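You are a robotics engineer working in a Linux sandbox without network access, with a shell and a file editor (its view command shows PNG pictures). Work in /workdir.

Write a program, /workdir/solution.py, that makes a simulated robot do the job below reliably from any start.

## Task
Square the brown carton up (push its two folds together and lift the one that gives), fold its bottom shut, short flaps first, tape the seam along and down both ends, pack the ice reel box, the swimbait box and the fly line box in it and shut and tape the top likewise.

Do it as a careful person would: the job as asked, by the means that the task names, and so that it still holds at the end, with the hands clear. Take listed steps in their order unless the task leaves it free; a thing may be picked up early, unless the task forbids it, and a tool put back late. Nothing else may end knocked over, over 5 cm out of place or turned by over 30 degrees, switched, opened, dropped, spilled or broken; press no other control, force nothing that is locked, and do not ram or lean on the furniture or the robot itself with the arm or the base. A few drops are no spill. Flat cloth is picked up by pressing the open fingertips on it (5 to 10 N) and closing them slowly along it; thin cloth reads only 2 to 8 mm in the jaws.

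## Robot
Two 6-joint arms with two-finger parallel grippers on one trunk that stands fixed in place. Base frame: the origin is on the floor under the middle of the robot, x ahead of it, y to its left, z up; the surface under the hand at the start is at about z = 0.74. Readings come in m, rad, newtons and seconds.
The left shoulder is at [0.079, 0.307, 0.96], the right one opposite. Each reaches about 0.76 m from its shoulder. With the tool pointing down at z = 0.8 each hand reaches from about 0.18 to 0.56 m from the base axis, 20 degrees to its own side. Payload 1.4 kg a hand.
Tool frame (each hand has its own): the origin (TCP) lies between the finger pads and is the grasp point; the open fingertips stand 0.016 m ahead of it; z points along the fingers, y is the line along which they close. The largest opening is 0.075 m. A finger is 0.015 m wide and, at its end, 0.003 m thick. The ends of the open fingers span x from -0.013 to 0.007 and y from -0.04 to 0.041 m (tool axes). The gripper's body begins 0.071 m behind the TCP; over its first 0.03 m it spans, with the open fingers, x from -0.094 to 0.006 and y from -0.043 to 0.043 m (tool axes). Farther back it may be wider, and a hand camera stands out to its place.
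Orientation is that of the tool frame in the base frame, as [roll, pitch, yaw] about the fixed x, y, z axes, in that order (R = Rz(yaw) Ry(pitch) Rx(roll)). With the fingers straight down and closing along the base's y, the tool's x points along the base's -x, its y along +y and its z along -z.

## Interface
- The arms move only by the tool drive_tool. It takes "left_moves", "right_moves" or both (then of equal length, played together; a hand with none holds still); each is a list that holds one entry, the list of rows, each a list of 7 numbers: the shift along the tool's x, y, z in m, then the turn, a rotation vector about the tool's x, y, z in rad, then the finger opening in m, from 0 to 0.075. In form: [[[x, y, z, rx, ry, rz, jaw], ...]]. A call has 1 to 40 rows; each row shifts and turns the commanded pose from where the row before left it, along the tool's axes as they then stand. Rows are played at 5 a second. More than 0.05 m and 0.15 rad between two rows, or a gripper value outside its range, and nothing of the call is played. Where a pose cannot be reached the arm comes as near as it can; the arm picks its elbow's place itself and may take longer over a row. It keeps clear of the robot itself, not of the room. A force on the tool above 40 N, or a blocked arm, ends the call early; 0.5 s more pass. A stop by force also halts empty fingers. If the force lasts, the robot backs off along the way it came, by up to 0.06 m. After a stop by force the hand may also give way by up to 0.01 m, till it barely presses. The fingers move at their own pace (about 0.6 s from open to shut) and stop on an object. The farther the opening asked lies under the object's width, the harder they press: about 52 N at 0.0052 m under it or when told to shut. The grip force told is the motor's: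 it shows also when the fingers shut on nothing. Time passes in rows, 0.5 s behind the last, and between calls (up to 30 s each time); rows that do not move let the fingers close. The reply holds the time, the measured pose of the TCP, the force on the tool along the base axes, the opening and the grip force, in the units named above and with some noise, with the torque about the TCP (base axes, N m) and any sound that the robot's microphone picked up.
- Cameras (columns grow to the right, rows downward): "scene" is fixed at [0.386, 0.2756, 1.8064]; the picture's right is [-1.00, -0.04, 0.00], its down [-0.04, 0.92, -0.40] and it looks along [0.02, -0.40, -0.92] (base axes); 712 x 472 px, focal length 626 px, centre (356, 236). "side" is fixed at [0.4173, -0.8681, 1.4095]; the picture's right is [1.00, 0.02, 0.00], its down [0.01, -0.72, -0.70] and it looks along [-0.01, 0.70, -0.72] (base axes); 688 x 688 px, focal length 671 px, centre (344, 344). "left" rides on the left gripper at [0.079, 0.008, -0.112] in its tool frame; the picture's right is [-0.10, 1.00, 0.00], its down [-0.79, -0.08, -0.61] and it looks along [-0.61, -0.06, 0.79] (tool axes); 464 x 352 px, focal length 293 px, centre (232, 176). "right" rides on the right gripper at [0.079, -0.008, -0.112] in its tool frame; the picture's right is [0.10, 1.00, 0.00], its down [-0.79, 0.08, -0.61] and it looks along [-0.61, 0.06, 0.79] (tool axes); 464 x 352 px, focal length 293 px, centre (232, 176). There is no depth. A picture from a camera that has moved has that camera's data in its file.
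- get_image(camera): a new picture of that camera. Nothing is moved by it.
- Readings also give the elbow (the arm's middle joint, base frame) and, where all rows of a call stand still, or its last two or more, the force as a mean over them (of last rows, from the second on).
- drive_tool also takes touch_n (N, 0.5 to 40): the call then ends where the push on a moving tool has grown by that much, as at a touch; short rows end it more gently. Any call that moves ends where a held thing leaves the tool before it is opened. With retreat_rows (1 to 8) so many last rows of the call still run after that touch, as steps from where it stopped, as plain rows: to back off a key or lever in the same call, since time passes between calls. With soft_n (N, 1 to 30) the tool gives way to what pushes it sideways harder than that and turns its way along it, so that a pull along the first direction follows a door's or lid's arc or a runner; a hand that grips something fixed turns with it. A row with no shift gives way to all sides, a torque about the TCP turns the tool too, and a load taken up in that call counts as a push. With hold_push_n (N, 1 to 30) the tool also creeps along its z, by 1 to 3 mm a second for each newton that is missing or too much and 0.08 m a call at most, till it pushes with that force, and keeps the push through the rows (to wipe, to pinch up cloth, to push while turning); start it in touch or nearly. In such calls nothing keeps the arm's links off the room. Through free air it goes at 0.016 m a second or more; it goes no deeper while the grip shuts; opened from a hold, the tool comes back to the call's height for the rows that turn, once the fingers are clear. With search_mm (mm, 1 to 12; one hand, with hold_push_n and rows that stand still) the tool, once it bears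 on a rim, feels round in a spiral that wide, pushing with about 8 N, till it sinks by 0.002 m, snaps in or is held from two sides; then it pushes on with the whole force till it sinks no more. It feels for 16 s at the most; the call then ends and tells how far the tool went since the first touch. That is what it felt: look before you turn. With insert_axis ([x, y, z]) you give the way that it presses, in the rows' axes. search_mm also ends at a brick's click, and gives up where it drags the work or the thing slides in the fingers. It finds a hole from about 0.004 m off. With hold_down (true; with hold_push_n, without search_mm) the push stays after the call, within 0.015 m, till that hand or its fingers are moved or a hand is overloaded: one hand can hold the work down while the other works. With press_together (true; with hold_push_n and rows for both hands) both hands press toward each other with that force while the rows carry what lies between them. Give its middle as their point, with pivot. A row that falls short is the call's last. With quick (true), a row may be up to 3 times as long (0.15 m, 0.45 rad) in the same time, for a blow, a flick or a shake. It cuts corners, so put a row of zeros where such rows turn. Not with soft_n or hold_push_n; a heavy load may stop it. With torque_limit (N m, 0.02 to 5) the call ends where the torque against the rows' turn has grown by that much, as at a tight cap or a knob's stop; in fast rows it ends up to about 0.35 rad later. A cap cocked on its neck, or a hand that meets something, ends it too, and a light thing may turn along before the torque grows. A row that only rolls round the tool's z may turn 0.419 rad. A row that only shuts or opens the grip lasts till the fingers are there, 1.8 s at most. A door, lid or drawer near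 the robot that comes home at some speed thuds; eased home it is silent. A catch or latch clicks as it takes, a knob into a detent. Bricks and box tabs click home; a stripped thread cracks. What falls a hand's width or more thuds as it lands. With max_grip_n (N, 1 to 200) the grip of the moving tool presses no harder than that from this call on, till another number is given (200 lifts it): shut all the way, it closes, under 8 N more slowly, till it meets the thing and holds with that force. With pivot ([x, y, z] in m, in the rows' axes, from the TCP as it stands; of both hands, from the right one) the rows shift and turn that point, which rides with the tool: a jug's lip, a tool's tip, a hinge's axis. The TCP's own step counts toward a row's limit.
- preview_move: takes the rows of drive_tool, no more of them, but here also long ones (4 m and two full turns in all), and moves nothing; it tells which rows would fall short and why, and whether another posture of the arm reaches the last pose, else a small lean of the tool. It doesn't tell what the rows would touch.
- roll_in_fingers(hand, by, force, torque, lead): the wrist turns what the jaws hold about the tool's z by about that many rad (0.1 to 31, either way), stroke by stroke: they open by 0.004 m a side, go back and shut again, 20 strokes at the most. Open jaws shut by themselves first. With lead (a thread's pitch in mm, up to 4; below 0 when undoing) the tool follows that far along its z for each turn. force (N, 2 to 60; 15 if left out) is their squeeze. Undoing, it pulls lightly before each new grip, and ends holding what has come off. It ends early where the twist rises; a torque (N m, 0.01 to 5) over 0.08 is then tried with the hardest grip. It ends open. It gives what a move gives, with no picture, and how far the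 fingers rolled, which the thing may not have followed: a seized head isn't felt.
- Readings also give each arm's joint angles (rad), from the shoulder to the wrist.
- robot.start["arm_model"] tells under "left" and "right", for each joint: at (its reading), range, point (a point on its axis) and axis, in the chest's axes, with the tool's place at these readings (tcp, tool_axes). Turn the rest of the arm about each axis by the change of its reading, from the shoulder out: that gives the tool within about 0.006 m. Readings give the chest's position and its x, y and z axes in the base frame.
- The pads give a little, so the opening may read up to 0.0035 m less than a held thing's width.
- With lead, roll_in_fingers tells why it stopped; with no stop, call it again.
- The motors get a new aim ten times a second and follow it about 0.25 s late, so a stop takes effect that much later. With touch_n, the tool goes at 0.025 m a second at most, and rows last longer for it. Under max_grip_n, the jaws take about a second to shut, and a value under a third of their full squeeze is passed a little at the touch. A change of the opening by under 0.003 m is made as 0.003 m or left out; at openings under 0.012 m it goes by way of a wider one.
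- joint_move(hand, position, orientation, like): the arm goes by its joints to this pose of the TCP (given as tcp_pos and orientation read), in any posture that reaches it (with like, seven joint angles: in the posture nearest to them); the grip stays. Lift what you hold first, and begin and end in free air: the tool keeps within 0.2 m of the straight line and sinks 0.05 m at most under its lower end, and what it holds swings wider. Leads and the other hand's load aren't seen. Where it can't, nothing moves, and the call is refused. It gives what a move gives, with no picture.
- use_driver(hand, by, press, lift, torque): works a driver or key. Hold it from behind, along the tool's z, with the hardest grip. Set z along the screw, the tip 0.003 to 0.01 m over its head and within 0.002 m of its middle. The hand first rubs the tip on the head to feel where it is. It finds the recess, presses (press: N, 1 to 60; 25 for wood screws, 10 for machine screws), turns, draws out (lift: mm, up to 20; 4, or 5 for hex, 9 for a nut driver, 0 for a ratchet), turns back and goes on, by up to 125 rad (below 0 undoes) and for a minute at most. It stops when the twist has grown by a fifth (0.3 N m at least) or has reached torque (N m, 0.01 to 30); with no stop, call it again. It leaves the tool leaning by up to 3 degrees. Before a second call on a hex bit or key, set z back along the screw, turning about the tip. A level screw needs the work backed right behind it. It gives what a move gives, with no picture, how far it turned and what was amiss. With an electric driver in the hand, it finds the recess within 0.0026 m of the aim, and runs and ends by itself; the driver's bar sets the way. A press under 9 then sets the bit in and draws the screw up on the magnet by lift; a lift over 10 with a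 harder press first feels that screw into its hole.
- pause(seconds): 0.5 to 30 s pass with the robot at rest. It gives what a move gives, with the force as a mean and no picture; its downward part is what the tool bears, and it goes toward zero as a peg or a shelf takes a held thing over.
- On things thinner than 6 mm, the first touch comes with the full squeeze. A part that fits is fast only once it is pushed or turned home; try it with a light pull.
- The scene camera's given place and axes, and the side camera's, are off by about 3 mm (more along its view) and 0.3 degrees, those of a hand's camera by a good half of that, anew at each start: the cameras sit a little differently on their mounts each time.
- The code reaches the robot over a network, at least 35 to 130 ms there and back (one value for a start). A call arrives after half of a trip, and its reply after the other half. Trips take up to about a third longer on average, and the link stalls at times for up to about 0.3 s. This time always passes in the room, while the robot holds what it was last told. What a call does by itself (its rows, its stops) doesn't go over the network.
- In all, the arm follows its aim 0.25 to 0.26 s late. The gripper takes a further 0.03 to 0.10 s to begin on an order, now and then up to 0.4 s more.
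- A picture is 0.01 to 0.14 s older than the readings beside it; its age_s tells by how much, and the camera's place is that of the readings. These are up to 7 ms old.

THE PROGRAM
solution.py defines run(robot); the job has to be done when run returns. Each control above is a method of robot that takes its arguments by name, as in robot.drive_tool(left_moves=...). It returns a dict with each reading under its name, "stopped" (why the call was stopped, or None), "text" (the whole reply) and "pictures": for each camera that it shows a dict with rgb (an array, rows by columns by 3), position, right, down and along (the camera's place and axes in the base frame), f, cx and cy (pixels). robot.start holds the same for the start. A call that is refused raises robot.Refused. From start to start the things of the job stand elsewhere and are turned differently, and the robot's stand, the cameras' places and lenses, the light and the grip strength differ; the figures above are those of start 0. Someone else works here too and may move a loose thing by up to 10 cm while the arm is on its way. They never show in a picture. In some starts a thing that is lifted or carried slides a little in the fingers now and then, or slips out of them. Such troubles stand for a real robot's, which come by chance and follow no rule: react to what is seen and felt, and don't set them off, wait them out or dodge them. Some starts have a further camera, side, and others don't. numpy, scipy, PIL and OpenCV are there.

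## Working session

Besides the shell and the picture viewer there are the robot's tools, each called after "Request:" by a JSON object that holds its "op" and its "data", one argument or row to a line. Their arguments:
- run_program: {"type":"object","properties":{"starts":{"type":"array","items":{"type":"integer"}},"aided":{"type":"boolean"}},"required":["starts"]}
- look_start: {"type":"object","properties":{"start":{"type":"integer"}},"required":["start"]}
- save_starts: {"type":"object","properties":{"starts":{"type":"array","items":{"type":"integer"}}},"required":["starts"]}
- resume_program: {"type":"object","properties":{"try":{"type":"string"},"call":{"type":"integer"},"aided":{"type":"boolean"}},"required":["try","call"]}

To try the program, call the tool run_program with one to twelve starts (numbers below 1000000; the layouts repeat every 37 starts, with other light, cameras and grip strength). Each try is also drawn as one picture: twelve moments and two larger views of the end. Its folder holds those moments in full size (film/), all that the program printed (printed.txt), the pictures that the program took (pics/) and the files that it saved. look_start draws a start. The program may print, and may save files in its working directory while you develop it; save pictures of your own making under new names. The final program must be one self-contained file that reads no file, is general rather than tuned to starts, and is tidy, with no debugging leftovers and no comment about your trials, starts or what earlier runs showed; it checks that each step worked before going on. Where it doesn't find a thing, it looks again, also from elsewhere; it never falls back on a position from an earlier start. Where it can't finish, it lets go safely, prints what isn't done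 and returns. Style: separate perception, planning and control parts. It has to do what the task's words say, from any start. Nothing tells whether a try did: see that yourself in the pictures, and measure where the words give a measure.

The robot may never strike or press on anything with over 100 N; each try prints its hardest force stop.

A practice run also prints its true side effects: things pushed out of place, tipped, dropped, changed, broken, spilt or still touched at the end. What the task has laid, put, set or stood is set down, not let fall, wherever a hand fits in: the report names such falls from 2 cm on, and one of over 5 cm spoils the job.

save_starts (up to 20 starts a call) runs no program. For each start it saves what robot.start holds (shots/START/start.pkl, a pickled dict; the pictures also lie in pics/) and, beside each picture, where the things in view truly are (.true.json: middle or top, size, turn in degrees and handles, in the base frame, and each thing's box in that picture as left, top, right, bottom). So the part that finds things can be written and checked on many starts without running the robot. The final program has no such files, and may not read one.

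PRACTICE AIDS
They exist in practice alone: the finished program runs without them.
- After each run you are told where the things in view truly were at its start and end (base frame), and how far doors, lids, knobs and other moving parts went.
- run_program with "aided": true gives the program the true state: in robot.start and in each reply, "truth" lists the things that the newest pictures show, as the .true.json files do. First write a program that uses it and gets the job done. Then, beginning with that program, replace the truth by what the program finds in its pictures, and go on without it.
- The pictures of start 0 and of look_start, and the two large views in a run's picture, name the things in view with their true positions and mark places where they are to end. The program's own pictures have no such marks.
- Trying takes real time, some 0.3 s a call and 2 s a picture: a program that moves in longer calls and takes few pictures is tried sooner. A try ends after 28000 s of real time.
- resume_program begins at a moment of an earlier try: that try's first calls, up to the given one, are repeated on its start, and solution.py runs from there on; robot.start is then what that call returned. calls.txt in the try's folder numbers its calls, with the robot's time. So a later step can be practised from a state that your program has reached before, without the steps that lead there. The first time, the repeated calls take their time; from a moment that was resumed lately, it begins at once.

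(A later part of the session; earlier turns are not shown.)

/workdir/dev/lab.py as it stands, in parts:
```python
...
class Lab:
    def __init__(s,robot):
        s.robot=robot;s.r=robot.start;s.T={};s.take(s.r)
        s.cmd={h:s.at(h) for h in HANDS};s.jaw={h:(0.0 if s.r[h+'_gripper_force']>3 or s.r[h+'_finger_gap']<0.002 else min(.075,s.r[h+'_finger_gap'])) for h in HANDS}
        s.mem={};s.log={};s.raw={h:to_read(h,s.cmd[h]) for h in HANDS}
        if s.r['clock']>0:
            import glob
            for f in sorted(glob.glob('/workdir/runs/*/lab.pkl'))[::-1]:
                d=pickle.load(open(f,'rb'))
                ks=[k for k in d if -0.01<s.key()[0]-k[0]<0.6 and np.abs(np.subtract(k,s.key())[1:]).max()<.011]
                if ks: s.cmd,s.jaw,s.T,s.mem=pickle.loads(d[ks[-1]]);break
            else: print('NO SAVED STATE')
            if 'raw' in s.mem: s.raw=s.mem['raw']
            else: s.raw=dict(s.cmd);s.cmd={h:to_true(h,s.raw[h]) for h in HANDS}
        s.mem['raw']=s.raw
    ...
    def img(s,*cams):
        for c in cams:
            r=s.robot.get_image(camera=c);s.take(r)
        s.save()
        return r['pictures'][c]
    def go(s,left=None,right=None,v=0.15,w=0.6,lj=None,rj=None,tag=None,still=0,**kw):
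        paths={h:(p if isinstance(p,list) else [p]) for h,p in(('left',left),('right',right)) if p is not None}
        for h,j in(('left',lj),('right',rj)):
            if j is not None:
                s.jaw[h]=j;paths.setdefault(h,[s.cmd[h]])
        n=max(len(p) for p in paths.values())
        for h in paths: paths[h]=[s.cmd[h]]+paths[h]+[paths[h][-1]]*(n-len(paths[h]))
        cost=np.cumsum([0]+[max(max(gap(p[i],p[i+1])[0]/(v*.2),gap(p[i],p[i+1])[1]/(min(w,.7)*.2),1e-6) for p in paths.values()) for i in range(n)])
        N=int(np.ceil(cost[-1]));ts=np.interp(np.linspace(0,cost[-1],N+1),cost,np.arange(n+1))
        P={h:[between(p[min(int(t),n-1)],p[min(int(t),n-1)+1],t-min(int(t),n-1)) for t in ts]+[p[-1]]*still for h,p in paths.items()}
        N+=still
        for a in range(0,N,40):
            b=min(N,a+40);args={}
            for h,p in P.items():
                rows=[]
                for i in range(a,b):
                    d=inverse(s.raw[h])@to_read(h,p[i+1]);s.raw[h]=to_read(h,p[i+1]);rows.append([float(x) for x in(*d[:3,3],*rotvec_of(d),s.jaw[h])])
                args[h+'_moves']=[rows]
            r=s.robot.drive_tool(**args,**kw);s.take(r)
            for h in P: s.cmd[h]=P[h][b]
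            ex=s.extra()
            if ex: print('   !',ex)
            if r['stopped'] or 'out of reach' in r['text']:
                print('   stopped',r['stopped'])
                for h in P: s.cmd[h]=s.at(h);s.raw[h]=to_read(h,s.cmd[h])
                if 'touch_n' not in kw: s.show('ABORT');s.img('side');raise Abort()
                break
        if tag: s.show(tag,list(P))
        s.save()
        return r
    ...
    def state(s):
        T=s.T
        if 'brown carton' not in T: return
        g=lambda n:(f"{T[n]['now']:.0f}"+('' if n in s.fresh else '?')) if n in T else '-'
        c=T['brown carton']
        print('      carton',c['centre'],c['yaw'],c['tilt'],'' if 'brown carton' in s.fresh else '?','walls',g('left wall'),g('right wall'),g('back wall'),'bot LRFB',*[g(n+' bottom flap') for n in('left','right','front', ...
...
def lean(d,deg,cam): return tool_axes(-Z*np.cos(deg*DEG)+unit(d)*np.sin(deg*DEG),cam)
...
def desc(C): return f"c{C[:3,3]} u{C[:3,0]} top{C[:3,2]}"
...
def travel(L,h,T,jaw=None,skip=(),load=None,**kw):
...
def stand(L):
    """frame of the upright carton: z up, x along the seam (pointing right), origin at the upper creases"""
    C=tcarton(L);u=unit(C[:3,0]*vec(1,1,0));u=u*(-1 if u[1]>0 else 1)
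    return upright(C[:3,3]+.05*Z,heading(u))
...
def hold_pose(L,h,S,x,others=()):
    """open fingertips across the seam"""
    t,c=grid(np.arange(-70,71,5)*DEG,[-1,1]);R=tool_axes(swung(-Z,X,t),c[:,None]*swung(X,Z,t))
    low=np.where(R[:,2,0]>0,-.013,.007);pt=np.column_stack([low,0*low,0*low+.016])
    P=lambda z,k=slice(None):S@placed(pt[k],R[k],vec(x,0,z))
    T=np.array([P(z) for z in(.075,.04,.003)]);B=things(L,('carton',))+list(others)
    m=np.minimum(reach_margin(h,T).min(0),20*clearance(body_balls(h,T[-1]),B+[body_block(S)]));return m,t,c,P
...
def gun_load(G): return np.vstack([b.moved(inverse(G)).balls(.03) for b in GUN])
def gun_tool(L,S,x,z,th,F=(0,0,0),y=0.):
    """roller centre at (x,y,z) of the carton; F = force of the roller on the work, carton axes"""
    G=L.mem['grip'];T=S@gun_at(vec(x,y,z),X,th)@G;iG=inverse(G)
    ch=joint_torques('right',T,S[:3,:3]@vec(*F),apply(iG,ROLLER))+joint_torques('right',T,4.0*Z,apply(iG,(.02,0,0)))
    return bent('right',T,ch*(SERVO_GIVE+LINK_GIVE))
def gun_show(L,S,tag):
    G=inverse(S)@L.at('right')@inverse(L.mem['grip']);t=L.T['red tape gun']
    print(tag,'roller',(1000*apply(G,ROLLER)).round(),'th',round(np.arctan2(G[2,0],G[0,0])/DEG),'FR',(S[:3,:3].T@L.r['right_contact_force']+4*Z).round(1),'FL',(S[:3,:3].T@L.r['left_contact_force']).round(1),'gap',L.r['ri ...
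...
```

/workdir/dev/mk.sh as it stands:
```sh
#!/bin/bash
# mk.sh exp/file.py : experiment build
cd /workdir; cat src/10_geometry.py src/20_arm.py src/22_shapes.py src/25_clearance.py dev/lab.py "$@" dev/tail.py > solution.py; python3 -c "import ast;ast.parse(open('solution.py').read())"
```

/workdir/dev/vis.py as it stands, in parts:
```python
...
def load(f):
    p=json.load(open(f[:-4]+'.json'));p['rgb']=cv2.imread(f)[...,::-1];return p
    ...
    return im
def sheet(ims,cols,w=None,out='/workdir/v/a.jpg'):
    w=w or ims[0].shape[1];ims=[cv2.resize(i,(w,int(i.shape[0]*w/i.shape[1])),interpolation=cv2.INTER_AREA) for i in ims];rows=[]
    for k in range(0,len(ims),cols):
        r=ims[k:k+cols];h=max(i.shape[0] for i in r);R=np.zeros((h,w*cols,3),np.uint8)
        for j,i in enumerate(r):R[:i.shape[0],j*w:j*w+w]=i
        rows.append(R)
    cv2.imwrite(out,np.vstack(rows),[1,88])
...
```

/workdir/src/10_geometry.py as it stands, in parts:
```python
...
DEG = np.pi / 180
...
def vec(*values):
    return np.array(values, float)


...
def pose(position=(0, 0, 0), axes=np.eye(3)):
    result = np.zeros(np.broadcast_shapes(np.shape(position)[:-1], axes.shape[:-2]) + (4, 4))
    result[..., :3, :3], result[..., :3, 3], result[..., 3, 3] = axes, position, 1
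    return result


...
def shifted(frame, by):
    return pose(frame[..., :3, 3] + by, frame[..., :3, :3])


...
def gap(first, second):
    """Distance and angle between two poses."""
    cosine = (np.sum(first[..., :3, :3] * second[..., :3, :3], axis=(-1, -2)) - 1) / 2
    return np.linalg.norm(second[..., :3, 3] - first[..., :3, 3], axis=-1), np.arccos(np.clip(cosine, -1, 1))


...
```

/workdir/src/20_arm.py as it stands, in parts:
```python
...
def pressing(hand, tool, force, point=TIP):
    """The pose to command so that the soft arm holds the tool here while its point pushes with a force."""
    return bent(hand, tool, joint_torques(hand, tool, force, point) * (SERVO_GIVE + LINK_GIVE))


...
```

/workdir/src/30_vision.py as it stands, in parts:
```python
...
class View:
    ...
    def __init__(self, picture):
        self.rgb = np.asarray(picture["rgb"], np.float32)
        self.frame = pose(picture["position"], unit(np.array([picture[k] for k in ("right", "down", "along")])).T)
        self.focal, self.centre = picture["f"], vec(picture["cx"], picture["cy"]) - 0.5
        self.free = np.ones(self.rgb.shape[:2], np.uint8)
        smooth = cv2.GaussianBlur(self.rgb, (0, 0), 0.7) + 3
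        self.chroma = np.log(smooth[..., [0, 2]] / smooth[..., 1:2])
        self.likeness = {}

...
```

Request:
{"op": "resume_program", "data": {
  "try": "036_start5",
  "call": 231,
  "aided": true
}}

```text
start 5: the program ran to its end; ended at 431 s after 14 calls; force stops 0; side effects: order gun is still touched; picture: runs/037_start5/film.png
truly, at the start (base frame, m): brown carton middle [0.411, -0.037, 0.742], turned -76.0 degrees; ice reel box middle [0.404, 0.22, 0.76], turned -75.0 degrees; brown carton inside top [0.367, -0.048, 0.818], turned -76.0 degrees; swimbait box middle [0.392, 0.356, 0.755], turned 152.0 degrees; fly line box middle [0.561, 0.262, 0.757], turned 23.0 degrees; brown carton left bottom flap middle [0.32, -0.024, 0.748], turned to 0.0 degrees (shut 90.0, open 0.0); brown carton front bottom flap middle [0.325, -0.059, 0.742], turned to 0.0 degrees (shut 90.0, open 0.0); brown carton left wall middle [0.402, -0.003, 0.748], turned to 2.0 degrees (shut 90.0, open 0.0); brown carton back bottom flap middle [0.362, -0.205, 0.751], turned to 0.0 degrees (shut 90.0, open 0.0); brown carton left top flap middle [0.484, 0.018, 0.748], turned to 0.0 degrees (shut 90.0, open 0.0); brown carton back wall middle [0.448, -0.183, 0.751], turned to 178.0 degrees (shut 90.0, open 0.0); brown carton right bottom flap middle [0.374, -0.238, 0.744], turned to -0.0 degrees (shut 90.0, open 0.0); brown carton front top flap middle [0.497, -0.015, 0.742], turned to 0.0 degrees (shut 90.0, open 0.0); brown carton right wall middle [0.456, -0.217, 0.744], turned to 2.0 degrees (shut 90.0, open 0.0); brown carton back top flap middle [0.534, -0.161, 0.751], turned to 0.0 degrees (shut 90.0, open 0.0); brown carton right top flap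 middle [0.539, -0.196, 0.744], turned to -0.0 degrees (shut 90.0, open 0.0)
truly, at the end (base frame, m): brown carton middle [0.323, -0.084, 0.866], turned -68.0 degrees; ice reel box middle [0.404, 0.22, 0.76], turned -75.0 degrees; swimbait box middle [0.392, 0.356, 0.755], turned 152.0 degrees; fly line box middle [0.561, 0.262, 0.757], turned 23.0 degrees; red tape gun middle [0.653, -0.393, 0.79], turned 112.0 degrees; brown carton left wall middle [0.355, 0.046, 0.866], turned to 87.4 degrees (shut 90.0, open 0.0); brown carton left bottom flap middle [0.367, 0.01, 0.913], turned to 90.4 degrees (shut 90.0, open 0.0); brown carton left top flap middle [0.355, 0.045, 0.782], turned to 0.8 degrees (shut 90.0, open 0.0); brown carton right top flap middle [0.437, -0.162, 0.782], turned to 0.1 degrees (shut 90.0, open 0.0); brown carton right wall middle [0.437, -0.162, 0.866], turned to 87.4 degrees (shut 90.0, open 0.0); brown carton back bottom flap middle [0.447, -0.042, 0.947], turned to 37.7 degrees (shut 90.0, open 0.0); brown carton front bottom flap middle [0.351, -0.073, 0.941], turned to 51.6 degrees (shut 90.0, open 0.0); carton leaflet middle [0.727, -0.041, 0.873], turned -91.0 degrees; brown carton back wall middle [0.468, -0.033, 0.866], turned to 92.6 degrees (shut 90.0, open 0.0); brown carton right bottom flap middle [0.424, -0.126, 0.914], turned to 89.4 degrees (shut 90.0, open 0.0)
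truly, parts that move: brown carton left bottom flap turns from 90 (shut) to 0 (open) degrees: 0 at the start, 0 to 90.4 on the way, 90.4 at the end; brown carton front bottom flap turns from 90 (shut) to 0 (open) degrees: 0 at the start, 0 to 51.6 on the way, 51.6 at the end; brown carton left wall turns from 90 (shut) to 0 (open) degrees: 2 at the start, 2 to 87.4 on the way, 87.4 at the end; brown carton back bottom flap turns from 90 (shut) to 0 (open) degrees: 0 at the start, 0 to 37.7 on the way, 37.7 at the end; brown carton left top flap turns from 90 (shut) to 0 (open) degrees: 0 at the start, 0 to 0.8 on the way, 0.8 at the end; brown carton back wall turns from 90 (shut) to 0 (open) degrees: 178 at the start, 92.6 to 178 on the way, 92.6 at the end; brown carton right bottom flap turns from 90 (shut) to 0 (open) degrees: -0 at the start, -0 to 89.4 on the way, 89.4 at the end; brown carton front top flap turns from 90 (shut) to 0 (open) degrees: 0 at the start, 0 to 1.9 on the way, 1.9 at the end
NO SAVED STATE
{'name': 'red tape gun', 'centre': [0.468, -0.357, 0.971], 'size': [0.307, 0.125, 0.058], 'yaw': 96.0, 'tilt': 50, 'foot_top_z': [0.848, 1.094], 'handles': [[0.488, -0.435, 1.022]]}
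via 0.23860091273547712 0.08481317007977318
   ! ['heard: thud']
gripA t=416.0 | r p[ 0.503 -0.434  0.972] e[9.8 1.3 6.7] 5.3d F[0.2, -0.4, 0.0] g0.0
      carton [0.323, -0.084, 0.866] -68.0 90  walls 87 87 93 bot LRFB 90 89 52 38 top 1 0 2 -1
{'name': 'red tape gun', 'centre': [0.621, -0.398, 0.789], 'size': [0.307, 0.125, 0.058], 'yaw': 117.0, 'tilt': 90, 'foot_top_z': [0.676, 0.903], 'handles': [[0.664, -0.481, 0.772]]}
via 0.2884832691358626 0.18953292519943293
   ! ['right hand out of reach, approached as far as the arm can: row 4 (row 4: the arm is stretched; short by 0.008 m and 0.0 rad)']
   stopped None
ABORT t=430.4 | l p[0.298 0.329 0.979] e[-6.   0.8  1.6] 2.0d F[-0.4, -0.3, 0.7] g0.0 | r p[ 0.69  -0.458  0.811] e[0. 0. 0.] 0.0d F[-0.5, 0.2, 0.8] g0.0501
      carton [0.323, -0.084, 0.866] -68.0 90  walls 87 87 93 bot LRFB 90 89 52 38 top 1 0 2? -1?
aborted
```

```bash
cd /workdir
python3 - <<'E'
s=open('dev/lab.py').read()
s=s.replace("            else: print('NO SAVED STATE')\n","            else: print('NO SAVED STATE, using unstopped');s.cmd,s.jaw,s.T,s.mem=pickle.load(open(sorted(glob.glob('/workdir/runs/*/unstopped.pkl'))[-1],'rb'))\n")
s=s.replace("                print('   stopped',r['stopped'])\n","                print('   stopped',r['stopped']);pickle.dump((s.cmd,s.jaw,s.T,s.mem),open('unstopped.pkl','wb'))\n")
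open('dev/lab.py','w').write(s)
E
cat > exp/t2.py <<'E'
def hold(L,S,x=-.05):
    m,t,c,P=hold_pose(L,'left',shifted(S,.005*S[:3,1]),x);m=m-9*(t<25*DEG);i=m.argmax();print(m[i],t[i]/DEG,c[i])
    travel(L,'left',P(.075,i),.075);L.go(left=P(.04,i),v=.06)
    for z,f,j,y in((.03,5,.06,-.002),(.015,10,.04,-.005),(.003,17,.03,-.005)):L.go(left=pressing('left',shifted(P(z,i),y*S[:3,1]),-f*Z),lj=j,v=.04,still=2,tag=f'z{z}')
    L.mem['hold']=P(.003,i)
def run(robot):
    L=Lab(robot);L.img('side');S=stand(L);print(desc(S));L.mem['S']=S
    T=gun_tool(L,S,.1256+.03,-.045,-88)
    if gap(T,L.cmd['right'])[0]>.02: travel(L,'right',T,skip=('red tape gun',),load=gun_load(L.mem['grip']))
    hold(L,S);L.img('side','scene','right');gun_show(L,S,'ready')
    L.go(right=gun_tool(L,S,.1256,-.045,-88,(-3,0,0)),v=.03,still=3);L.img('side','scene');gun_show(L,S,'on wall')
    for z in(-.025,-.005):
        L.go(right=gun_tool(L,S,.1256,z,-88,(-3,0,2)),v=.03,still=2);L.img('side','scene');gun_show(L,S,f'up{z}')
E
dev/mk.sh exp/t2.py; python3 dev/dry.py 034 | head -5
```

```text
state 399.1 13
c[ 0.396 -0.058  0.916] u[ 0.37  -0.929  0.   ] top[0. 0. 1.]
  margin None right 0.1 [-0.553  0.271  1.843  0.84  -0.12   1.955]
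1.0373546056823155 50.0 -1
ready roller [163.  17. -24.] th -86 FR [0. 0. 4.] FL [0. 0. 0.] gap 0 true-model centre 
```

Request:
{"op": "resume_program", "data": {
  "try": "034_start5",
  "call": 225,
  "aided": true
}}

```text
start 5: the program ran to its end; ended at 427 s after 19 calls; force stops 0; side effects: order carton back bottom is still touched; order carton front bottom is still touched; order gun is still touched; picture: runs/038_start5/film.png
truly, at the start (base frame, m): brown carton middle [0.411, -0.037, 0.742], turned -76.0 degrees; ice reel box middle [0.404, 0.22, 0.76], turned -75.0 degrees; brown carton inside top [0.367, -0.048, 0.818], turned -76.0 degrees; swimbait box middle [0.392, 0.356, 0.755], turned 152.0 degrees; fly line box middle [0.561, 0.262, 0.757], turned 23.0 degrees; brown carton left bottom flap middle [0.32, -0.024, 0.748], turned to 0.0 degrees (shut 90.0, open 0.0); brown carton front bottom flap middle [0.325, -0.059, 0.742], turned to 0.0 degrees (shut 90.0, open 0.0); brown carton left wall middle [0.402, -0.003, 0.748], turned to 2.0 degrees (shut 90.0, open 0.0); brown carton back bottom flap middle [0.362, -0.205, 0.751], turned to 0.0 degrees (shut 90.0, open 0.0); brown carton left top flap middle [0.484, 0.018, 0.748], turned to 0.0 degrees (shut 90.0, open 0.0); brown carton back wall middle [0.448, -0.183, 0.751], turned to 178.0 degrees (shut 90.0, open 0.0); brown carton right bottom flap middle [0.374, -0.238, 0.744], turned to -0.0 degrees (shut 90.0, open 0.0); brown carton front top flap middle [0.497, -0.015, 0.742], turned to 0.0 degrees (shut 90.0, open 0.0); brown carton right wall middle [0.456, -0.217, 0.744], turned to 2.0 degrees (shut 90.0, open 0.0); brown carton back top flap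 middle [0.534, -0.161, 0.751], turned to 0.0 degrees (shut 90.0, open 0.0); brown carton right top flap middle [0.539, -0.196, 0.744], turned to -0.0 degrees (shut 90.0, open 0.0)
truly, at the end (base frame, m): brown carton middle [0.319, -0.086, 0.866], turned -68.0 degrees; ice reel box middle [0.404, 0.22, 0.76], turned -75.0 degrees; brown carton inside top [0.39, -0.057, 0.911], turned -68.0 degrees; swimbait box middle [0.392, 0.356, 0.755], turned 152.0 degrees; fly line box middle [0.561, 0.262, 0.757], turned 23.0 degrees; brown carton left bottom flap middle [0.362, 0.008, 0.913], turned to 90.4 degrees (shut 90.0, open 0.0); brown carton front bottom flap middle [0.354, -0.071, 0.917], turned to 90.3 degrees (shut 90.0, open 0.0); red tape gun middle [0.459, -0.214, 1.063], turned -13.0 degrees; brown carton back bottom flap middle [0.428, -0.048, 0.917], turned to 90.3 degrees (shut 90.0, open 0.0); brown carton left wall middle [0.349, 0.044, 0.866], turned to 87.5 degrees (shut 90.0, open 0.0); brown carton back wall middle [0.464, -0.033, 0.866], turned to 92.5 degrees (shut 90.0, open 0.0); brown carton right bottom flap middle [0.421, -0.127, 0.913], turned to 90.1 degrees (shut 90.0, open 0.0); brown carton left top flap middle [0.349, 0.044, 0.781], turned to 0.8 degrees (shut 90.0, open 0.0); brown carton front top flap middle [0.321, -0.085, 0.778], turned to 2.9 degrees (shut 90.0, open 0.0); brown carton back top flap middle [0.464, -0.033, 0.778], turned to 0.0 degrees (shut 90.0, open 0.0); brown carton right wall middle [0.434, -0.163, 0.866], turned to 87.5 degrees (shut 90.0, open 0.0)
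truly, parts that move: brown carton left bottom flap turns from 90 (shut) to 0 (open) degrees: 0 at the start, 0 to 90.4 on the way, 90.4 at the end; brown carton front bottom flap turns from 90 (shut) to 0 (open) degrees: 0 at the start, 0 to 90.3 on the way, 90.3 at the end; brown carton left wall turns from 90 (shut) to 0 (open) degrees: 2 at the start, 2 to 87.5 on the way, 87.5 at the end; brown carton back bottom flap turns from 90 (shut) to 0 (open) degrees: 0 at the start, 0 to 90.3 on the way, 90.3 at the end; brown carton left top flap turns from 90 (shut) to 0 (open) degrees: 0 at the start, 0 to 0.8 on the way, 0.8 at the end; brown carton back wall turns from 90 (shut) to 0 (open) degrees: 178 at the start, 92.5 to 178 on the way, 92.5 at the end; brown carton right bottom flap turns from 90 (shut) to 0 (open) degrees: -0 at the start, -0 to 90.1 on the way, 90.1 at the end; brown carton front top flap turns from 90 (shut) to 0 (open) degrees: 0 at the start, 0 to 3.6 on the way, 2.9 at the end
c[ 0.396 -0.058  0.916] u[ 0.37  -0.929  0.   ] top[0. 0. 1.]
1.0373546056823155 50.0 -1
z0.03 t=415.0 | l p[ 0.377 -0.002  0.959] e[ 8.1 -8.4 11.7] 4.0d F[1.8, -1.0, 5.1] g0.0601
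      carton [0.321, -0.085, 0.866] -68.0 90  walls 87 87 93 bot LRFB 90 89 62 56 top 1 0 2 -1
z0.015 t=417.0 | l p[0.371 0.001 0.937] e[ 14.8 -14.2  18.5] 6.7d F[0.2, 0.0, 8.7] g0.041
      carton [0.318, -0.086, 0.866] -68.0 90  walls 88 88 92 bot LRFB 90 90 83 82 top 1 0 4 -1
z0.003 t=419.1 | l p[ 0.37  -0.001  0.925] e[ 28.6 -31.8  35.3] 12.7d F[-0.4, -0.1, 17.6] g0.0302
      carton [0.319, -0.086, 0.866] -68.0 90  walls 88 88 92 bot LRFB 90 90 90 90 top 1 0 3 -0
ready roller [155.   0. -44.] th -88 FR [0.2 0.2 0.8] FL [-0.1 -0.4 17.6] gap 0.0218 true-model centre [-1. -2. -2.]
      carton [0.319, -0.086, 0.866] -68.0 90  walls 88 88 92 bot LRFB 90 90 90 90 top 1 0? 3 -0
on wall roller [120.  -1. -43.] th -89 FR [ 1.9 -0.2 -0.1] FL [ 0.4 -0.6 17.4] gap 0.0218 true-model centre [ 2. -2. -1.]
      carton [0.319, -0.086, 0.866] -68.0 90  walls 88 88 92 bot LRFB 90 90 90 90 top 1 0? 3 0
up-0.025 roller [120.   6. -16.] th -89 FR [ 2.  -0.2 -0.5] FL [ 0.1  0.1 17.8] gap 0.0218 true-model centre [ 2. -2. -2.]
      carton [0.319, -0.086, 0.866] -68.0 90  walls 88 88 92 bot LRFB 90 90 90 90 top 1 0? 3 0
up-0.005 roller [118.   8.   7.] th -89 FR [ 1.4 -0.5  0. ] FL [ 0.   0.  16.9] gap 0.0218 true-model centre [ 2. -2. -2.]
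      carton [0.319, -0.086, 0.866] -68.0 90  walls 88 88 92 bot LRFB 90 90 90 90 top 1 0? 3 0
```

```bash
cd /workdir; cat > dev/crop.py <<'E'
#!/usr/bin/env python3
"""crop.py x y z half cols w files... : crops round a 3D point"""
import sys,json,numpy as np,cv2
P=np.array(sys.argv[1:4],float);half=float(sys.argv[4]);cols,w=map(int,sys.argv[5:7]);ims=[]
for f in sys.argv[7:]:
    c=json.load(open(f[:-4]+'.json'));d=P-c['position'];z=d@c['along'];u=c['cx']+c['f']*(d@c['right'])/z;v=c['cy']+c['f']*(d@c['down'])/z;h=half*c['f']/z;k=w/(2*h)
    i=cv2.warpAffine(cv2.imread(f),np.array([[k,0,-k*(u-h)],[0,k,-k*(v-h)]]),(w,w),flags=cv2.INTER_CUBIC);cv2.putText(i,f.split('/')[-1][:-4],(3,14),0,.45,(0,255,255));ims.append(i)
ims+=[0*ims[0]]*(-len(ims)%cols);cv2.imwrite('/workdir/v/a.jpg',np.vstack([np.hstack(ims[k:k+cols]) for k in range(0,len(ims),cols)]),[1,88])
E
chmod +x dev/crop.py; dev/crop.py .43 -.17 .92 .12 4 400 $(ls runs/038_start5/pics/*scene.png | tail -4) $(ls runs/038_start5/pics/*side.png | tail -4); tail -1 runs/038_start5/calls.txt
```

```text
244 426.9 s get_image
```

View /workdir/v/a.jpg

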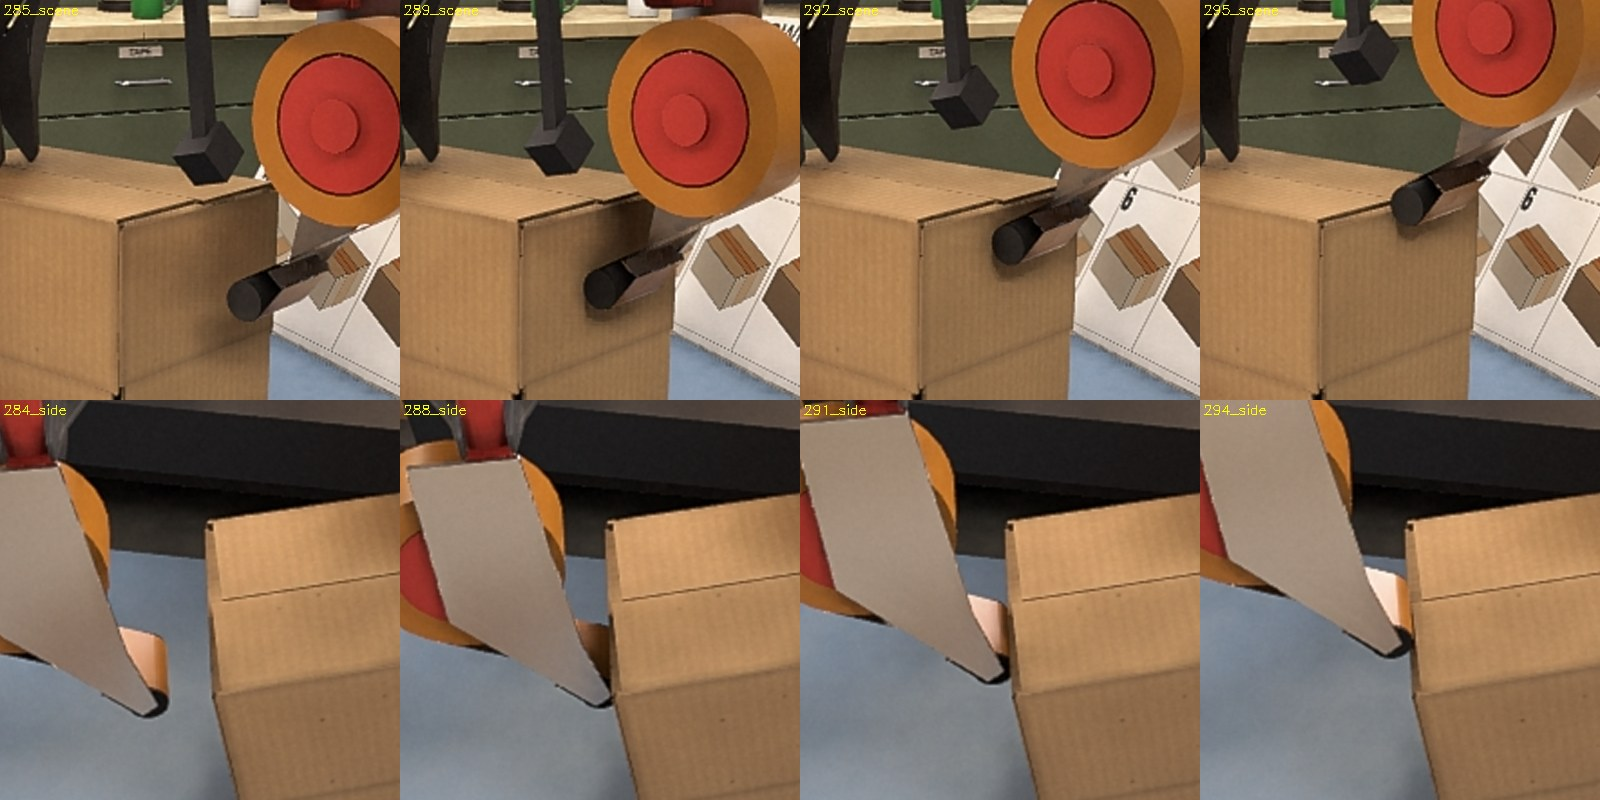

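```bash
cd /workdir
cat > exp/t4.py <<'E'
def run(robot):
    L=Lab(robot);L.img('side');S=stand(L);print(desc(S));L.mem['S']=S;G=lambda *a,**k:gun_tool(L,S,*a,**k)
    L.go(right=[G(.15,0,-88),G(.15,-.05,-92)],v=.06)
    L.go(right=[G(.1256,-.05,-92),G(.1256,-.05,-92,(-6.5,0,0))],v=.03,still=5);L.img('scene','side');gun_show(L,S,'on wall');print(L.r['right_moment'],L.r['right_gripper_force'])
    for z in(-.03,-.012):
        L.go(right=G(.1256,z,-92,(-6.5,0,0)),v=.03,still=2);L.img('scene','side');gun_show(L,S,f'up{z}')
    L.go(right=G(.1256,-.012,-92),v=.03);L.go(right=G(.135,.01,-92),v=.03,still=2);L.img('scene','side');gun_show(L,S,'off')
E
dev/mk.sh exp/t4.py; python3 dev/dry.py 038 | head
```

```text
state 426.7 10
c[ 0.391 -0.06   0.916] u[ 0.378 -0.926  0.   ] top[0. 0. 1.]
on wall roller [ 89.   4. -33.] th -97 FR [0. 0. 4.] FL [0. 0. 0.] gap 0 true-model centre 
[0, 0, 0] 0
up-0.03 roller [ 89.   4. -12.] th -97 FR [0. 0. 4.] FL [0. 0. 0.] gap 0 true-model centre 
up-0.012 roller [89.  4.  6.] th -97 FR [0. 0. 4.] FL [0. 0. 0.] gap 0 true-model centre 
off roller [141.  16.  31.] th -90 FR [0. 0. 4.] FL [0. 0. 0.] gap 0 true-model centre 
```

Request:
{"op": "resume_program", "data": {
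  "try": "038_start5",
  "call": 244,
  "aided": true
}}

```text
start 5: the program ran to its end; ended at 441 s after 15 calls; force stops 0; side effects: order carton back bottom is still touched; order carton front bottom is still touched; order gun is still touched; picture: runs/039_start5/film.png
truly, at the start (base frame, m): brown carton middle [0.411, -0.037, 0.742], turned -76.0 degrees; ice reel box middle [0.404, 0.22, 0.76], turned -75.0 degrees; brown carton inside top [0.367, -0.048, 0.818], turned -76.0 degrees; swimbait box middle [0.392, 0.356, 0.755], turned 152.0 degrees; fly line box middle [0.561, 0.262, 0.757], turned 23.0 degrees; brown carton left bottom flap middle [0.32, -0.024, 0.748], turned to 0.0 degrees (shut 90.0, open 0.0); brown carton front bottom flap middle [0.325, -0.059, 0.742], turned to 0.0 degrees (shut 90.0, open 0.0); brown carton left wall middle [0.402, -0.003, 0.748], turned to 2.0 degrees (shut 90.0, open 0.0); brown carton back bottom flap middle [0.362, -0.205, 0.751], turned to 0.0 degrees (shut 90.0, open 0.0); brown carton left top flap middle [0.484, 0.018, 0.748], turned to 0.0 degrees (shut 90.0, open 0.0); brown carton back wall middle [0.448, -0.183, 0.751], turned to 178.0 degrees (shut 90.0, open 0.0); brown carton right bottom flap middle [0.374, -0.238, 0.744], turned to -0.0 degrees (shut 90.0, open 0.0); brown carton front top flap middle [0.497, -0.015, 0.742], turned to 0.0 degrees (shut 90.0, open 0.0); brown carton right wall middle [0.456, -0.217, 0.744], turned to 2.0 degrees (shut 90.0, open 0.0); brown carton back top flap middle [0.534, -0.161, 0.751], turned to 0.0 degrees (shut 90.0, open 0.0); brown carton right top flap middle [0.539, -0.196, 0.744], turned to -0.0 degrees (shut 90.0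, open 0.0)
truly, at the end (base frame, m): brown carton middle [0.319, -0.086, 0.866], turned -68.0 degrees; ice reel box middle [0.404, 0.22, 0.76], turned -75.0 degrees; brown carton inside top [0.39, -0.056, 0.911], turned -68.0 degrees; swimbait box middle [0.392, 0.356, 0.755], turned 152.0 degrees; fly line box middle [0.561, 0.262, 0.757], turned 23.0 degrees; brown carton left bottom flap middle [0.362, 0.008, 0.913], turned to 90.4 degrees (shut 90.0, open 0.0); brown carton front bottom flap middle [0.355, -0.071, 0.917], turned to 90.3 degrees (shut 90.0, open 0.0); red tape gun middle [0.463, -0.237, 1.066], turned 75.0 degrees; brown carton back bottom flap middle [0.428, -0.048, 0.917], turned to 90.3 degrees (shut 90.0, open 0.0); brown carton left wall middle [0.349, 0.044, 0.866], turned to 87.5 degrees (shut 90.0, open 0.0); brown carton back wall middle [0.464, -0.033, 0.866], turned to 92.5 degrees (shut 90.0, open 0.0); brown carton right bottom flap middle [0.421, -0.127, 0.913], turned to 90.1 degrees (shut 90.0, open 0.0); brown carton left top flap middle [0.349, 0.044, 0.782], turned to 0.8 degrees (shut 90.0, open 0.0); brown carton front top flap middle [0.321, -0.085, 0.778], turned to 2.8 degrees (shut 90.0, open 0.0); brown carton right wall middle [0.434, -0.163, 0.866], turned to 87.5 degrees (shut 90.0, open 0.0); brown carton back top flap middle [0.464, -0.033, 0.778], turned to 0.1 degrees (shut 90.0, open 0.0)
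truly, parts that move: brown carton left bottom flap turns from 90 (shut) to 0 (open) degrees: 0 at the start, 0 to 90.4 on the way, 90.4 at the end; brown carton front bottom flap turns from 90 (shut) to 0 (open) degrees: 0 at the start, 0 to 90.3 on the way, 90.3 at the end; brown carton left wall turns from 90 (shut) to 0 (open) degrees: 2 at the start, 2 to 87.5 on the way, 87.5 at the end; brown carton back bottom flap turns from 90 (shut) to 0 (open) degrees: 0 at the start, 0 to 90.3 on the way, 90.3 at the end; brown carton left top flap turns from 90 (shut) to 0 (open) degrees: 0 at the start, 0 to 0.8 on the way, 0.8 at the end; brown carton back wall turns from 90 (shut) to 0 (open) degrees: 178 at the start, 92.5 to 178 on the way, 92.5 at the end; brown carton right bottom flap turns from 90 (shut) to 0 (open) degrees: -0 at the start, -0 to 90.1 on the way, 90.1 at the end; brown carton front top flap turns from 90 (shut) to 0 (open) degrees: 0 at the start, 0 to 3.6 on the way, 2.8 at the end
c[ 0.391 -0.06   0.916] u[ 0.378 -0.926  0.   ] top[0. 0. 1.]
on wall roller [118.  -3. -50.] th -93 FR [ 4.1 -1.6 -1. ] FL [ 0.  -0.8 17.8] gap 0.0218 true-model centre [ 4. -2. -2.]
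      carton [0.319, -0.086, 0.866] -68.0 90  walls 88 88 92 bot LRFB 90 90 90 90 top 1 0? 3 0
[-0.67, -0.27, 0.01] 57.9
   ! ['heard: rip']
up-0.03 roller [118.  -4. -32.] th -93 FR [ 4.3 -0.3 -0.5] FL [ 0.4  0.1 17.8] gap 0.0218 true-model centre [ 4. -2. -2.]
      carton [0.319, -0.086, 0.866] -68.0 90  walls 88 88 92 bot LRFB 90 90 90 90 top 1 0? 3 0
up-0.012 roller [118.  -4. -16.] th -93 FR [ 4.  -0.6 -1.1] FL [ 0.4 -0.5 17.2] gap 0.0218 true-model centre [ 4. -3. -1.]
      carton [0.319, -0.086, 0.866] -68.0 90  walls 88 88 92 bot LRFB 90 90 90 90 top 1 0? 3 0
off roller [135.   1.  12.] th -92 FR [ 0.2 -0.6 -1.4] FL [-0.2  0.7 17.1] gap 0.0218 true-model centre [-0. -2. -2.]
      carton [0.319, -0.086, 0.866] -68.0 90  walls 88 88 92 bot LRFB 90 90 90 90 top 1 0? 3 0
```

```bash
cd /workdir; dev/crop.py .43 -.17 .90 .10 4 400 $(ls runs/039_start5/pics/*scene.png | tail -4) $(ls runs/039_start5/pics/*side.png | tail -4); tail -1 runs/039_start5/calls.txt
```

```text
259 440.9 s get_image
```

View /workdir/v/a.jpg

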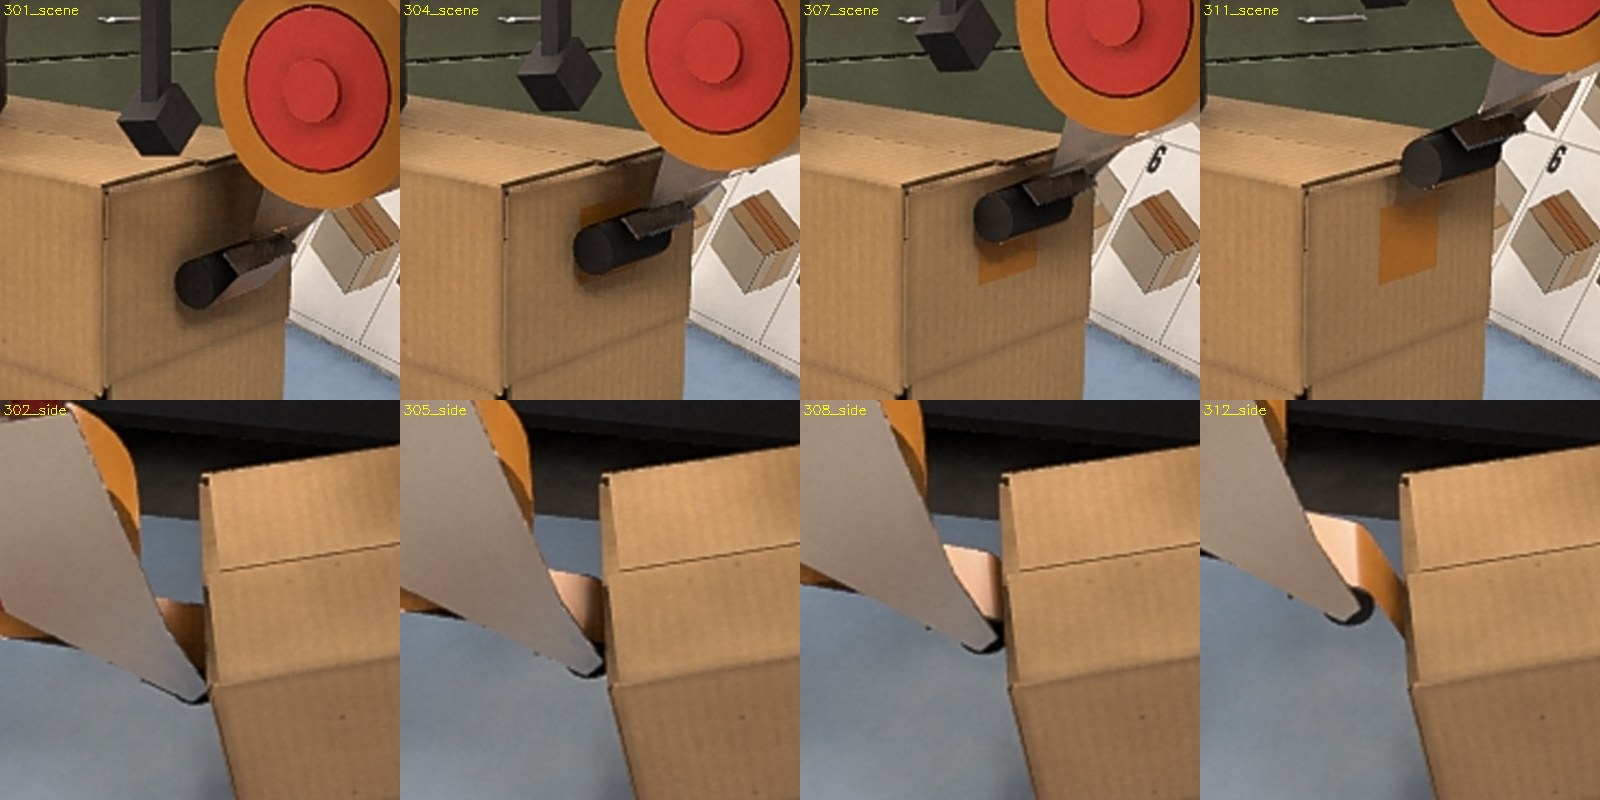

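```bash
cd /workdir
cat > exp/t5.py <<'E'
def run(robot):
    L=Lab(robot);S=L.mem['S'];G=lambda *a,**k:gun_tool(L,S,*a,**k)
    def pic(t):L.img('scene','side');gun_show(L,S,t)
    L.go(right=[G(.1256,-.012,-92),G(.1256,-.012,-92,(-6,0,0))],v=.03,still=1)
    arc=[G(.110+.0156*np.cos(a),-.002+.0164*np.sin(a),-92+8*a,(-6*np.cos(a),0,-8*np.sin(a))) for a in np.linspace(0,np.pi/2,5)]
    L.go(right=arc,v=.03,still=1);pic('corner')
    L.go(right=G(.05,.0144,-78,(-1,0,-10)),v=.04,still=1);pic('top')
    L.go(left=[L.mem['hold'],shifted(L.mem['hold'],.05*Z-.03*S[:3,0])],v=.08);L.img('side');L.state()
    travel(L,'left',pose(vec(.3,.45,.98),lean(X,0,-X)),skip=('red tape gun',))
    L.go(right=G(-.03,.0144,-65,(-1,0,-10)),v=.04,still=1);pic('mid')
    L.go(right=G(-.10,.0144,-52,(-1,0,-10)),v=.04,still=1);pic('end')
    arc=[G(-.110-.0156*np.sin(a),-.002+.0164*np.cos(a),-50+8*a,(1*np.sin(a),0,-8*np.cos(a))) for a in np.linspace(0,np.pi/2,5)]
    L.go(right=arc,v=.03,still=1);pic('corner2')
    L.go(right=G(-.1256,-.05,-37,(1,0,-1.5)),v=.03,still=1);pic('down')
E
dev/mk.sh exp/t5.py; python3 dev/dry.py 039 | head -20
```

```text
state 440.7 7
corner roller [111. -19.  -7.] th -79 FR [0. 0. 4.] FL [0. 0. 0.] gap 0 true-model centre 
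top roller [ 50. -26. -15.] th -77 FR [0. 0. 4.] FL [0. 0. 0.] gap 0 true-model centre 
mid roller [-33. -12.  -4.] th -65 FR [0. 0. 4.] FL [0. 0. 0.] gap 0 true-model centre 
end roller [-113.   -3.   -1.] th -55 FR [0. 0. 4.] FL [0. 0. 0.] gap 0 true-model centre 
corner2 roller [-120.    0.    8.] th -36 FR [0. 0. 4.] FL [0. 0. 0.] gap 0 true-model centre 
down roller [-122.   -0.  -44.] th -37 FR [0. 0. 4.] FL [0. 0. 0.] gap 0 true-model centre 
```

Request:
{"op": "resume_program", "data": {
  "try": "039_start5",
  "call": 259,
  "aided": true
}}

```text
start 5: the program ran to its end; ended at 469 s after 22 calls; force stops 0; side effects: order gun is still touched; picture: runs/040_start5/film.png
truly, at the start (base frame, m): brown carton middle [0.411, -0.037, 0.742], turned -76.0 degrees; ice reel box middle [0.404, 0.22, 0.76], turned -75.0 degrees; brown carton inside top [0.367, -0.048, 0.818], turned -76.0 degrees; swimbait box middle [0.392, 0.356, 0.755], turned 152.0 degrees; fly line box middle [0.561, 0.262, 0.757], turned 23.0 degrees; brown carton left bottom flap middle [0.32, -0.024, 0.748], turned to 0.0 degrees (shut 90.0, open 0.0); brown carton front bottom flap middle [0.325, -0.059, 0.742], turned to 0.0 degrees (shut 90.0, open 0.0); brown carton left wall middle [0.402, -0.003, 0.748], turned to 2.0 degrees (shut 90.0, open 0.0); brown carton back bottom flap middle [0.362, -0.205, 0.751], turned to 0.0 degrees (shut 90.0, open 0.0); brown carton left top flap middle [0.484, 0.018, 0.748], turned to 0.0 degrees (shut 90.0, open 0.0); brown carton back wall middle [0.448, -0.183, 0.751], turned to 178.0 degrees (shut 90.0, open 0.0); brown carton right bottom flap middle [0.374, -0.238, 0.744], turned to -0.0 degrees (shut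 90.0, open 0.0); brown carton front top flap middle [0.497, -0.015, 0.742], turned to 0.0 degrees (shut 90.0, open 0.0); brown carton right wall middle [0.456, -0.217, 0.744], turned to 2.0 degrees (shut 90.0, open 0.0); brown carton back top flap middle [0.534, -0.161, 0.751], turned to 0.0 degrees (shut 90.0, open 0.0); brown carton right top flap middle [0.539, -0.196, 0.744], turned to -0.0 degrees (shut 90.0, open 0.0)
truly, at the end (base frame, m): brown carton middle [0.234, 0.142, 0.866], turned -66.0 degrees; ice reel box middle [0.395, 0.285, 0.76], turned -116.0 degrees; swimbait box middle [0.393, 0.358, 0.755], turned 154.0 degrees; fly line box middle [0.561, 0.262, 0.757], turned 23.0 degrees; red tape gun middle [0.312, 0.122, 1.007], turned -69.0 degrees; brown carton back bottom flap middle [0.35, 0.187, 0.941], turned to 50.9 degrees (shut 90.0, open 0.0); brown carton front bottom flap middle [0.266, 0.157, 0.93], turned to 69.8 degrees (shut 90.0, open 0.0); brown carton right bottom flap middle [0.337, 0.104, 0.913], turned to 89.9 degrees (shut 90.0, open 0.0); brown carton left bottom flap middle [0.274, 0.237, 0.913], turned to 90.4 degrees (shut 90.0, open 0.0); brown carton back wall middle [0.377, 0.199, 0.866], turned to 92.6 degrees (shut 90.0, open 0.0); brown carton right wall middle [0.351, 0.068, 0.866], turned to 87.4 degrees (shut 90.0, open 0.0); brown carton left wall middle [0.26, 0.273, 0.866], turned to 87.4 degrees (shut 90.0, open 0.0); brown carton front top flap middle [0.234, 0.143, 0.778], turned to 1.3 degrees (shut 90.0, open 0.0); brown carton back top flap middle [0.376, 0.199, 0.778], turned to 0.7 degrees (shut 90.0, open 0.0); brown carton right top flap middle [0.35, 0.068, 0.782], turned to 0.1 degrees (shut 90.0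, open 0.0); brown carton left top flap middle [0.26, 0.272, 0.782], turned to 0.7 degrees (shut 90.0, open 0.0)
truly, parts that move: brown carton left bottom flap turns from 90 (shut) to 0 (open) degrees: 0 at the start, 0 to 90.4 on the way, 90.4 at the end; brown carton front bottom flap turns from 90 (shut) to 0 (open) degrees: 0 at the start, 0 to 90.3 on the way, 69.8 at the end; brown carton left wall turns from 90 (shut) to 0 (open) degrees: 2 at the start, 2 to 87.5 on the way, 87.4 at the end; brown carton back bottom flap turns from 90 (shut) to 0 (open) degrees: 0 at the start, 0 to 90.3 on the way, 50.9 at the end; brown carton left top flap turns from 90 (shut) to 0 (open) degrees: 0 at the start, 0 to 0.8 on the way, 0.7 at the end; brown carton back wall turns from 90 (shut) to 0 (open) degrees: 178 at the start, 92.5 to 178 on the way, 92.6 at the end; brown carton right bottom flap turns from 90 (shut) to 0 (open) degrees: -0 at the start, -0 to 90.1 on the way, 89.9 at the end; brown carton front top flap turns from 90 (shut) to 0 (open) degrees: 0 at the start, 0 to 2.9 on the way, 1.3 at the end
   ! ['heard: rip']
corner roller [118. -36. -21.] th -78 FR [ 1.7  0.  -1.4] FL [ 0.   0.  17.9] gap 0.0218 true-model centre [ 2. -2. -1.]
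      carton [0.32, -0.085, 0.866] -68.0 90  walls 88 88 92 bot LRFB 90 90 90 90 top 1 0? 2 0
top roller [ 93. -46. -24.] th -70 FR [ 7.3 -0.7  1.2] FL [ 0.  -0.4 18.5] gap 0.0218 true-model centre [ 4. -3. -0.]
      carton [0.307, -0.063, 0.866] -71.0 90  walls 88 88 92 bot LRFB 90 90 90 90 top 1 0? 2 1
      carton [0.293, -0.023, 0.866] -70.0 90  walls 87 87 93 bot LRFB 90 90 53 53 top 1 0? 1 1
   ! ['heard: snap']
mid roller [-23. -27. -15.] th -63 FR [ 1.6 -1.2 -0.1] FL [-0.  -0.6  0. ] gap 0.0218 true-model centre [-1. -1. -3.]
      carton [0.268, 0.059, 0.867] -72.0 90  walls 87 87 93 bot LRFB 90 90 53 53 top 1 0 1 1
end roller [-111.  -11.   -8.] th -55 FR [ 1.1 -0.  -1.5] FL [ 0.6 -1.  -0.8] gap 0.0218 true-model centre [-3. -1. -4.]
      carton [0.238, 0.132, 0.866] -66.0 90  walls 87 87 93 bot LRFB 90 90 53 53 top 1 0 1 1
corner2 roller [-121.   -4.   -1.] th -37 FR [ 1.7 -1.4 -0.1] FL [-0.5 -1.1  0.3] gap 0.0218 true-model centre [-1. -2. -4.]
      carton [0.234, 0.142, 0.866] -66.0 90  walls 87 87 93 bot LRFB 90 90 53 52 top 1 0 1 1
down roller [-103.   -5.  -23.] th -31 FR [ 2.  -0.4 10. ] FL [-0.  -0.3  0.5] gap 0.0218 true-model centre [ 1. -2. -2.]
      carton [0.234, 0.142, 0.866] -66.0 90  walls 87 87 93 bot LRFB 90 90 70 51 top 1 0 1 1
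```

```bash
cd /workdir
cat > exp/t5.py <<'E'
def run(robot):
    L=Lab(robot);S=L.mem['S'];G=lambda *a,**k:gun_tool(L,S,*a,**k)
    def pic(t):L.img('scene','side');gun_show(L,S,t)
    L.go(right=[G(.13,.022,-88,(0,0,1)),G(.104,.024,-82,(-1,0,0)),G(.102,.0144,-82,(-1,0,0))],v=.04,still=1);pic('over')
    L.go(right=G(.102,.0144,-82,(0,0,-9)),v=.04,still=2);pic('pressed')
    L.go(right=G(.04,.0144,-78,(-1,0,-10)),v=.04,still=1);pic('top')
    L.go(left=[L.mem['hold'],shifted(L.mem['hold'],.05*Z-.03*S[:3,0])],v=.08);L.img('side');L.state()
    travel(L,'left',pose(vec(.3,.45,.98),lean(X,0,-X)),skip=('red tape gun',))
    L.go(right=G(-.03,.0144,-65,(-1,0,-10)),v=.04,still=1);pic('mid')
    L.go(right=G(-.095,.0144,-52,(-1,0,-10)),v=.04,still=1);pic('end')
E
dev/mk.sh exp/t5.py; python3 dev/dry.py 039 | grep -v roller
```

```text
state 440.7 7
```

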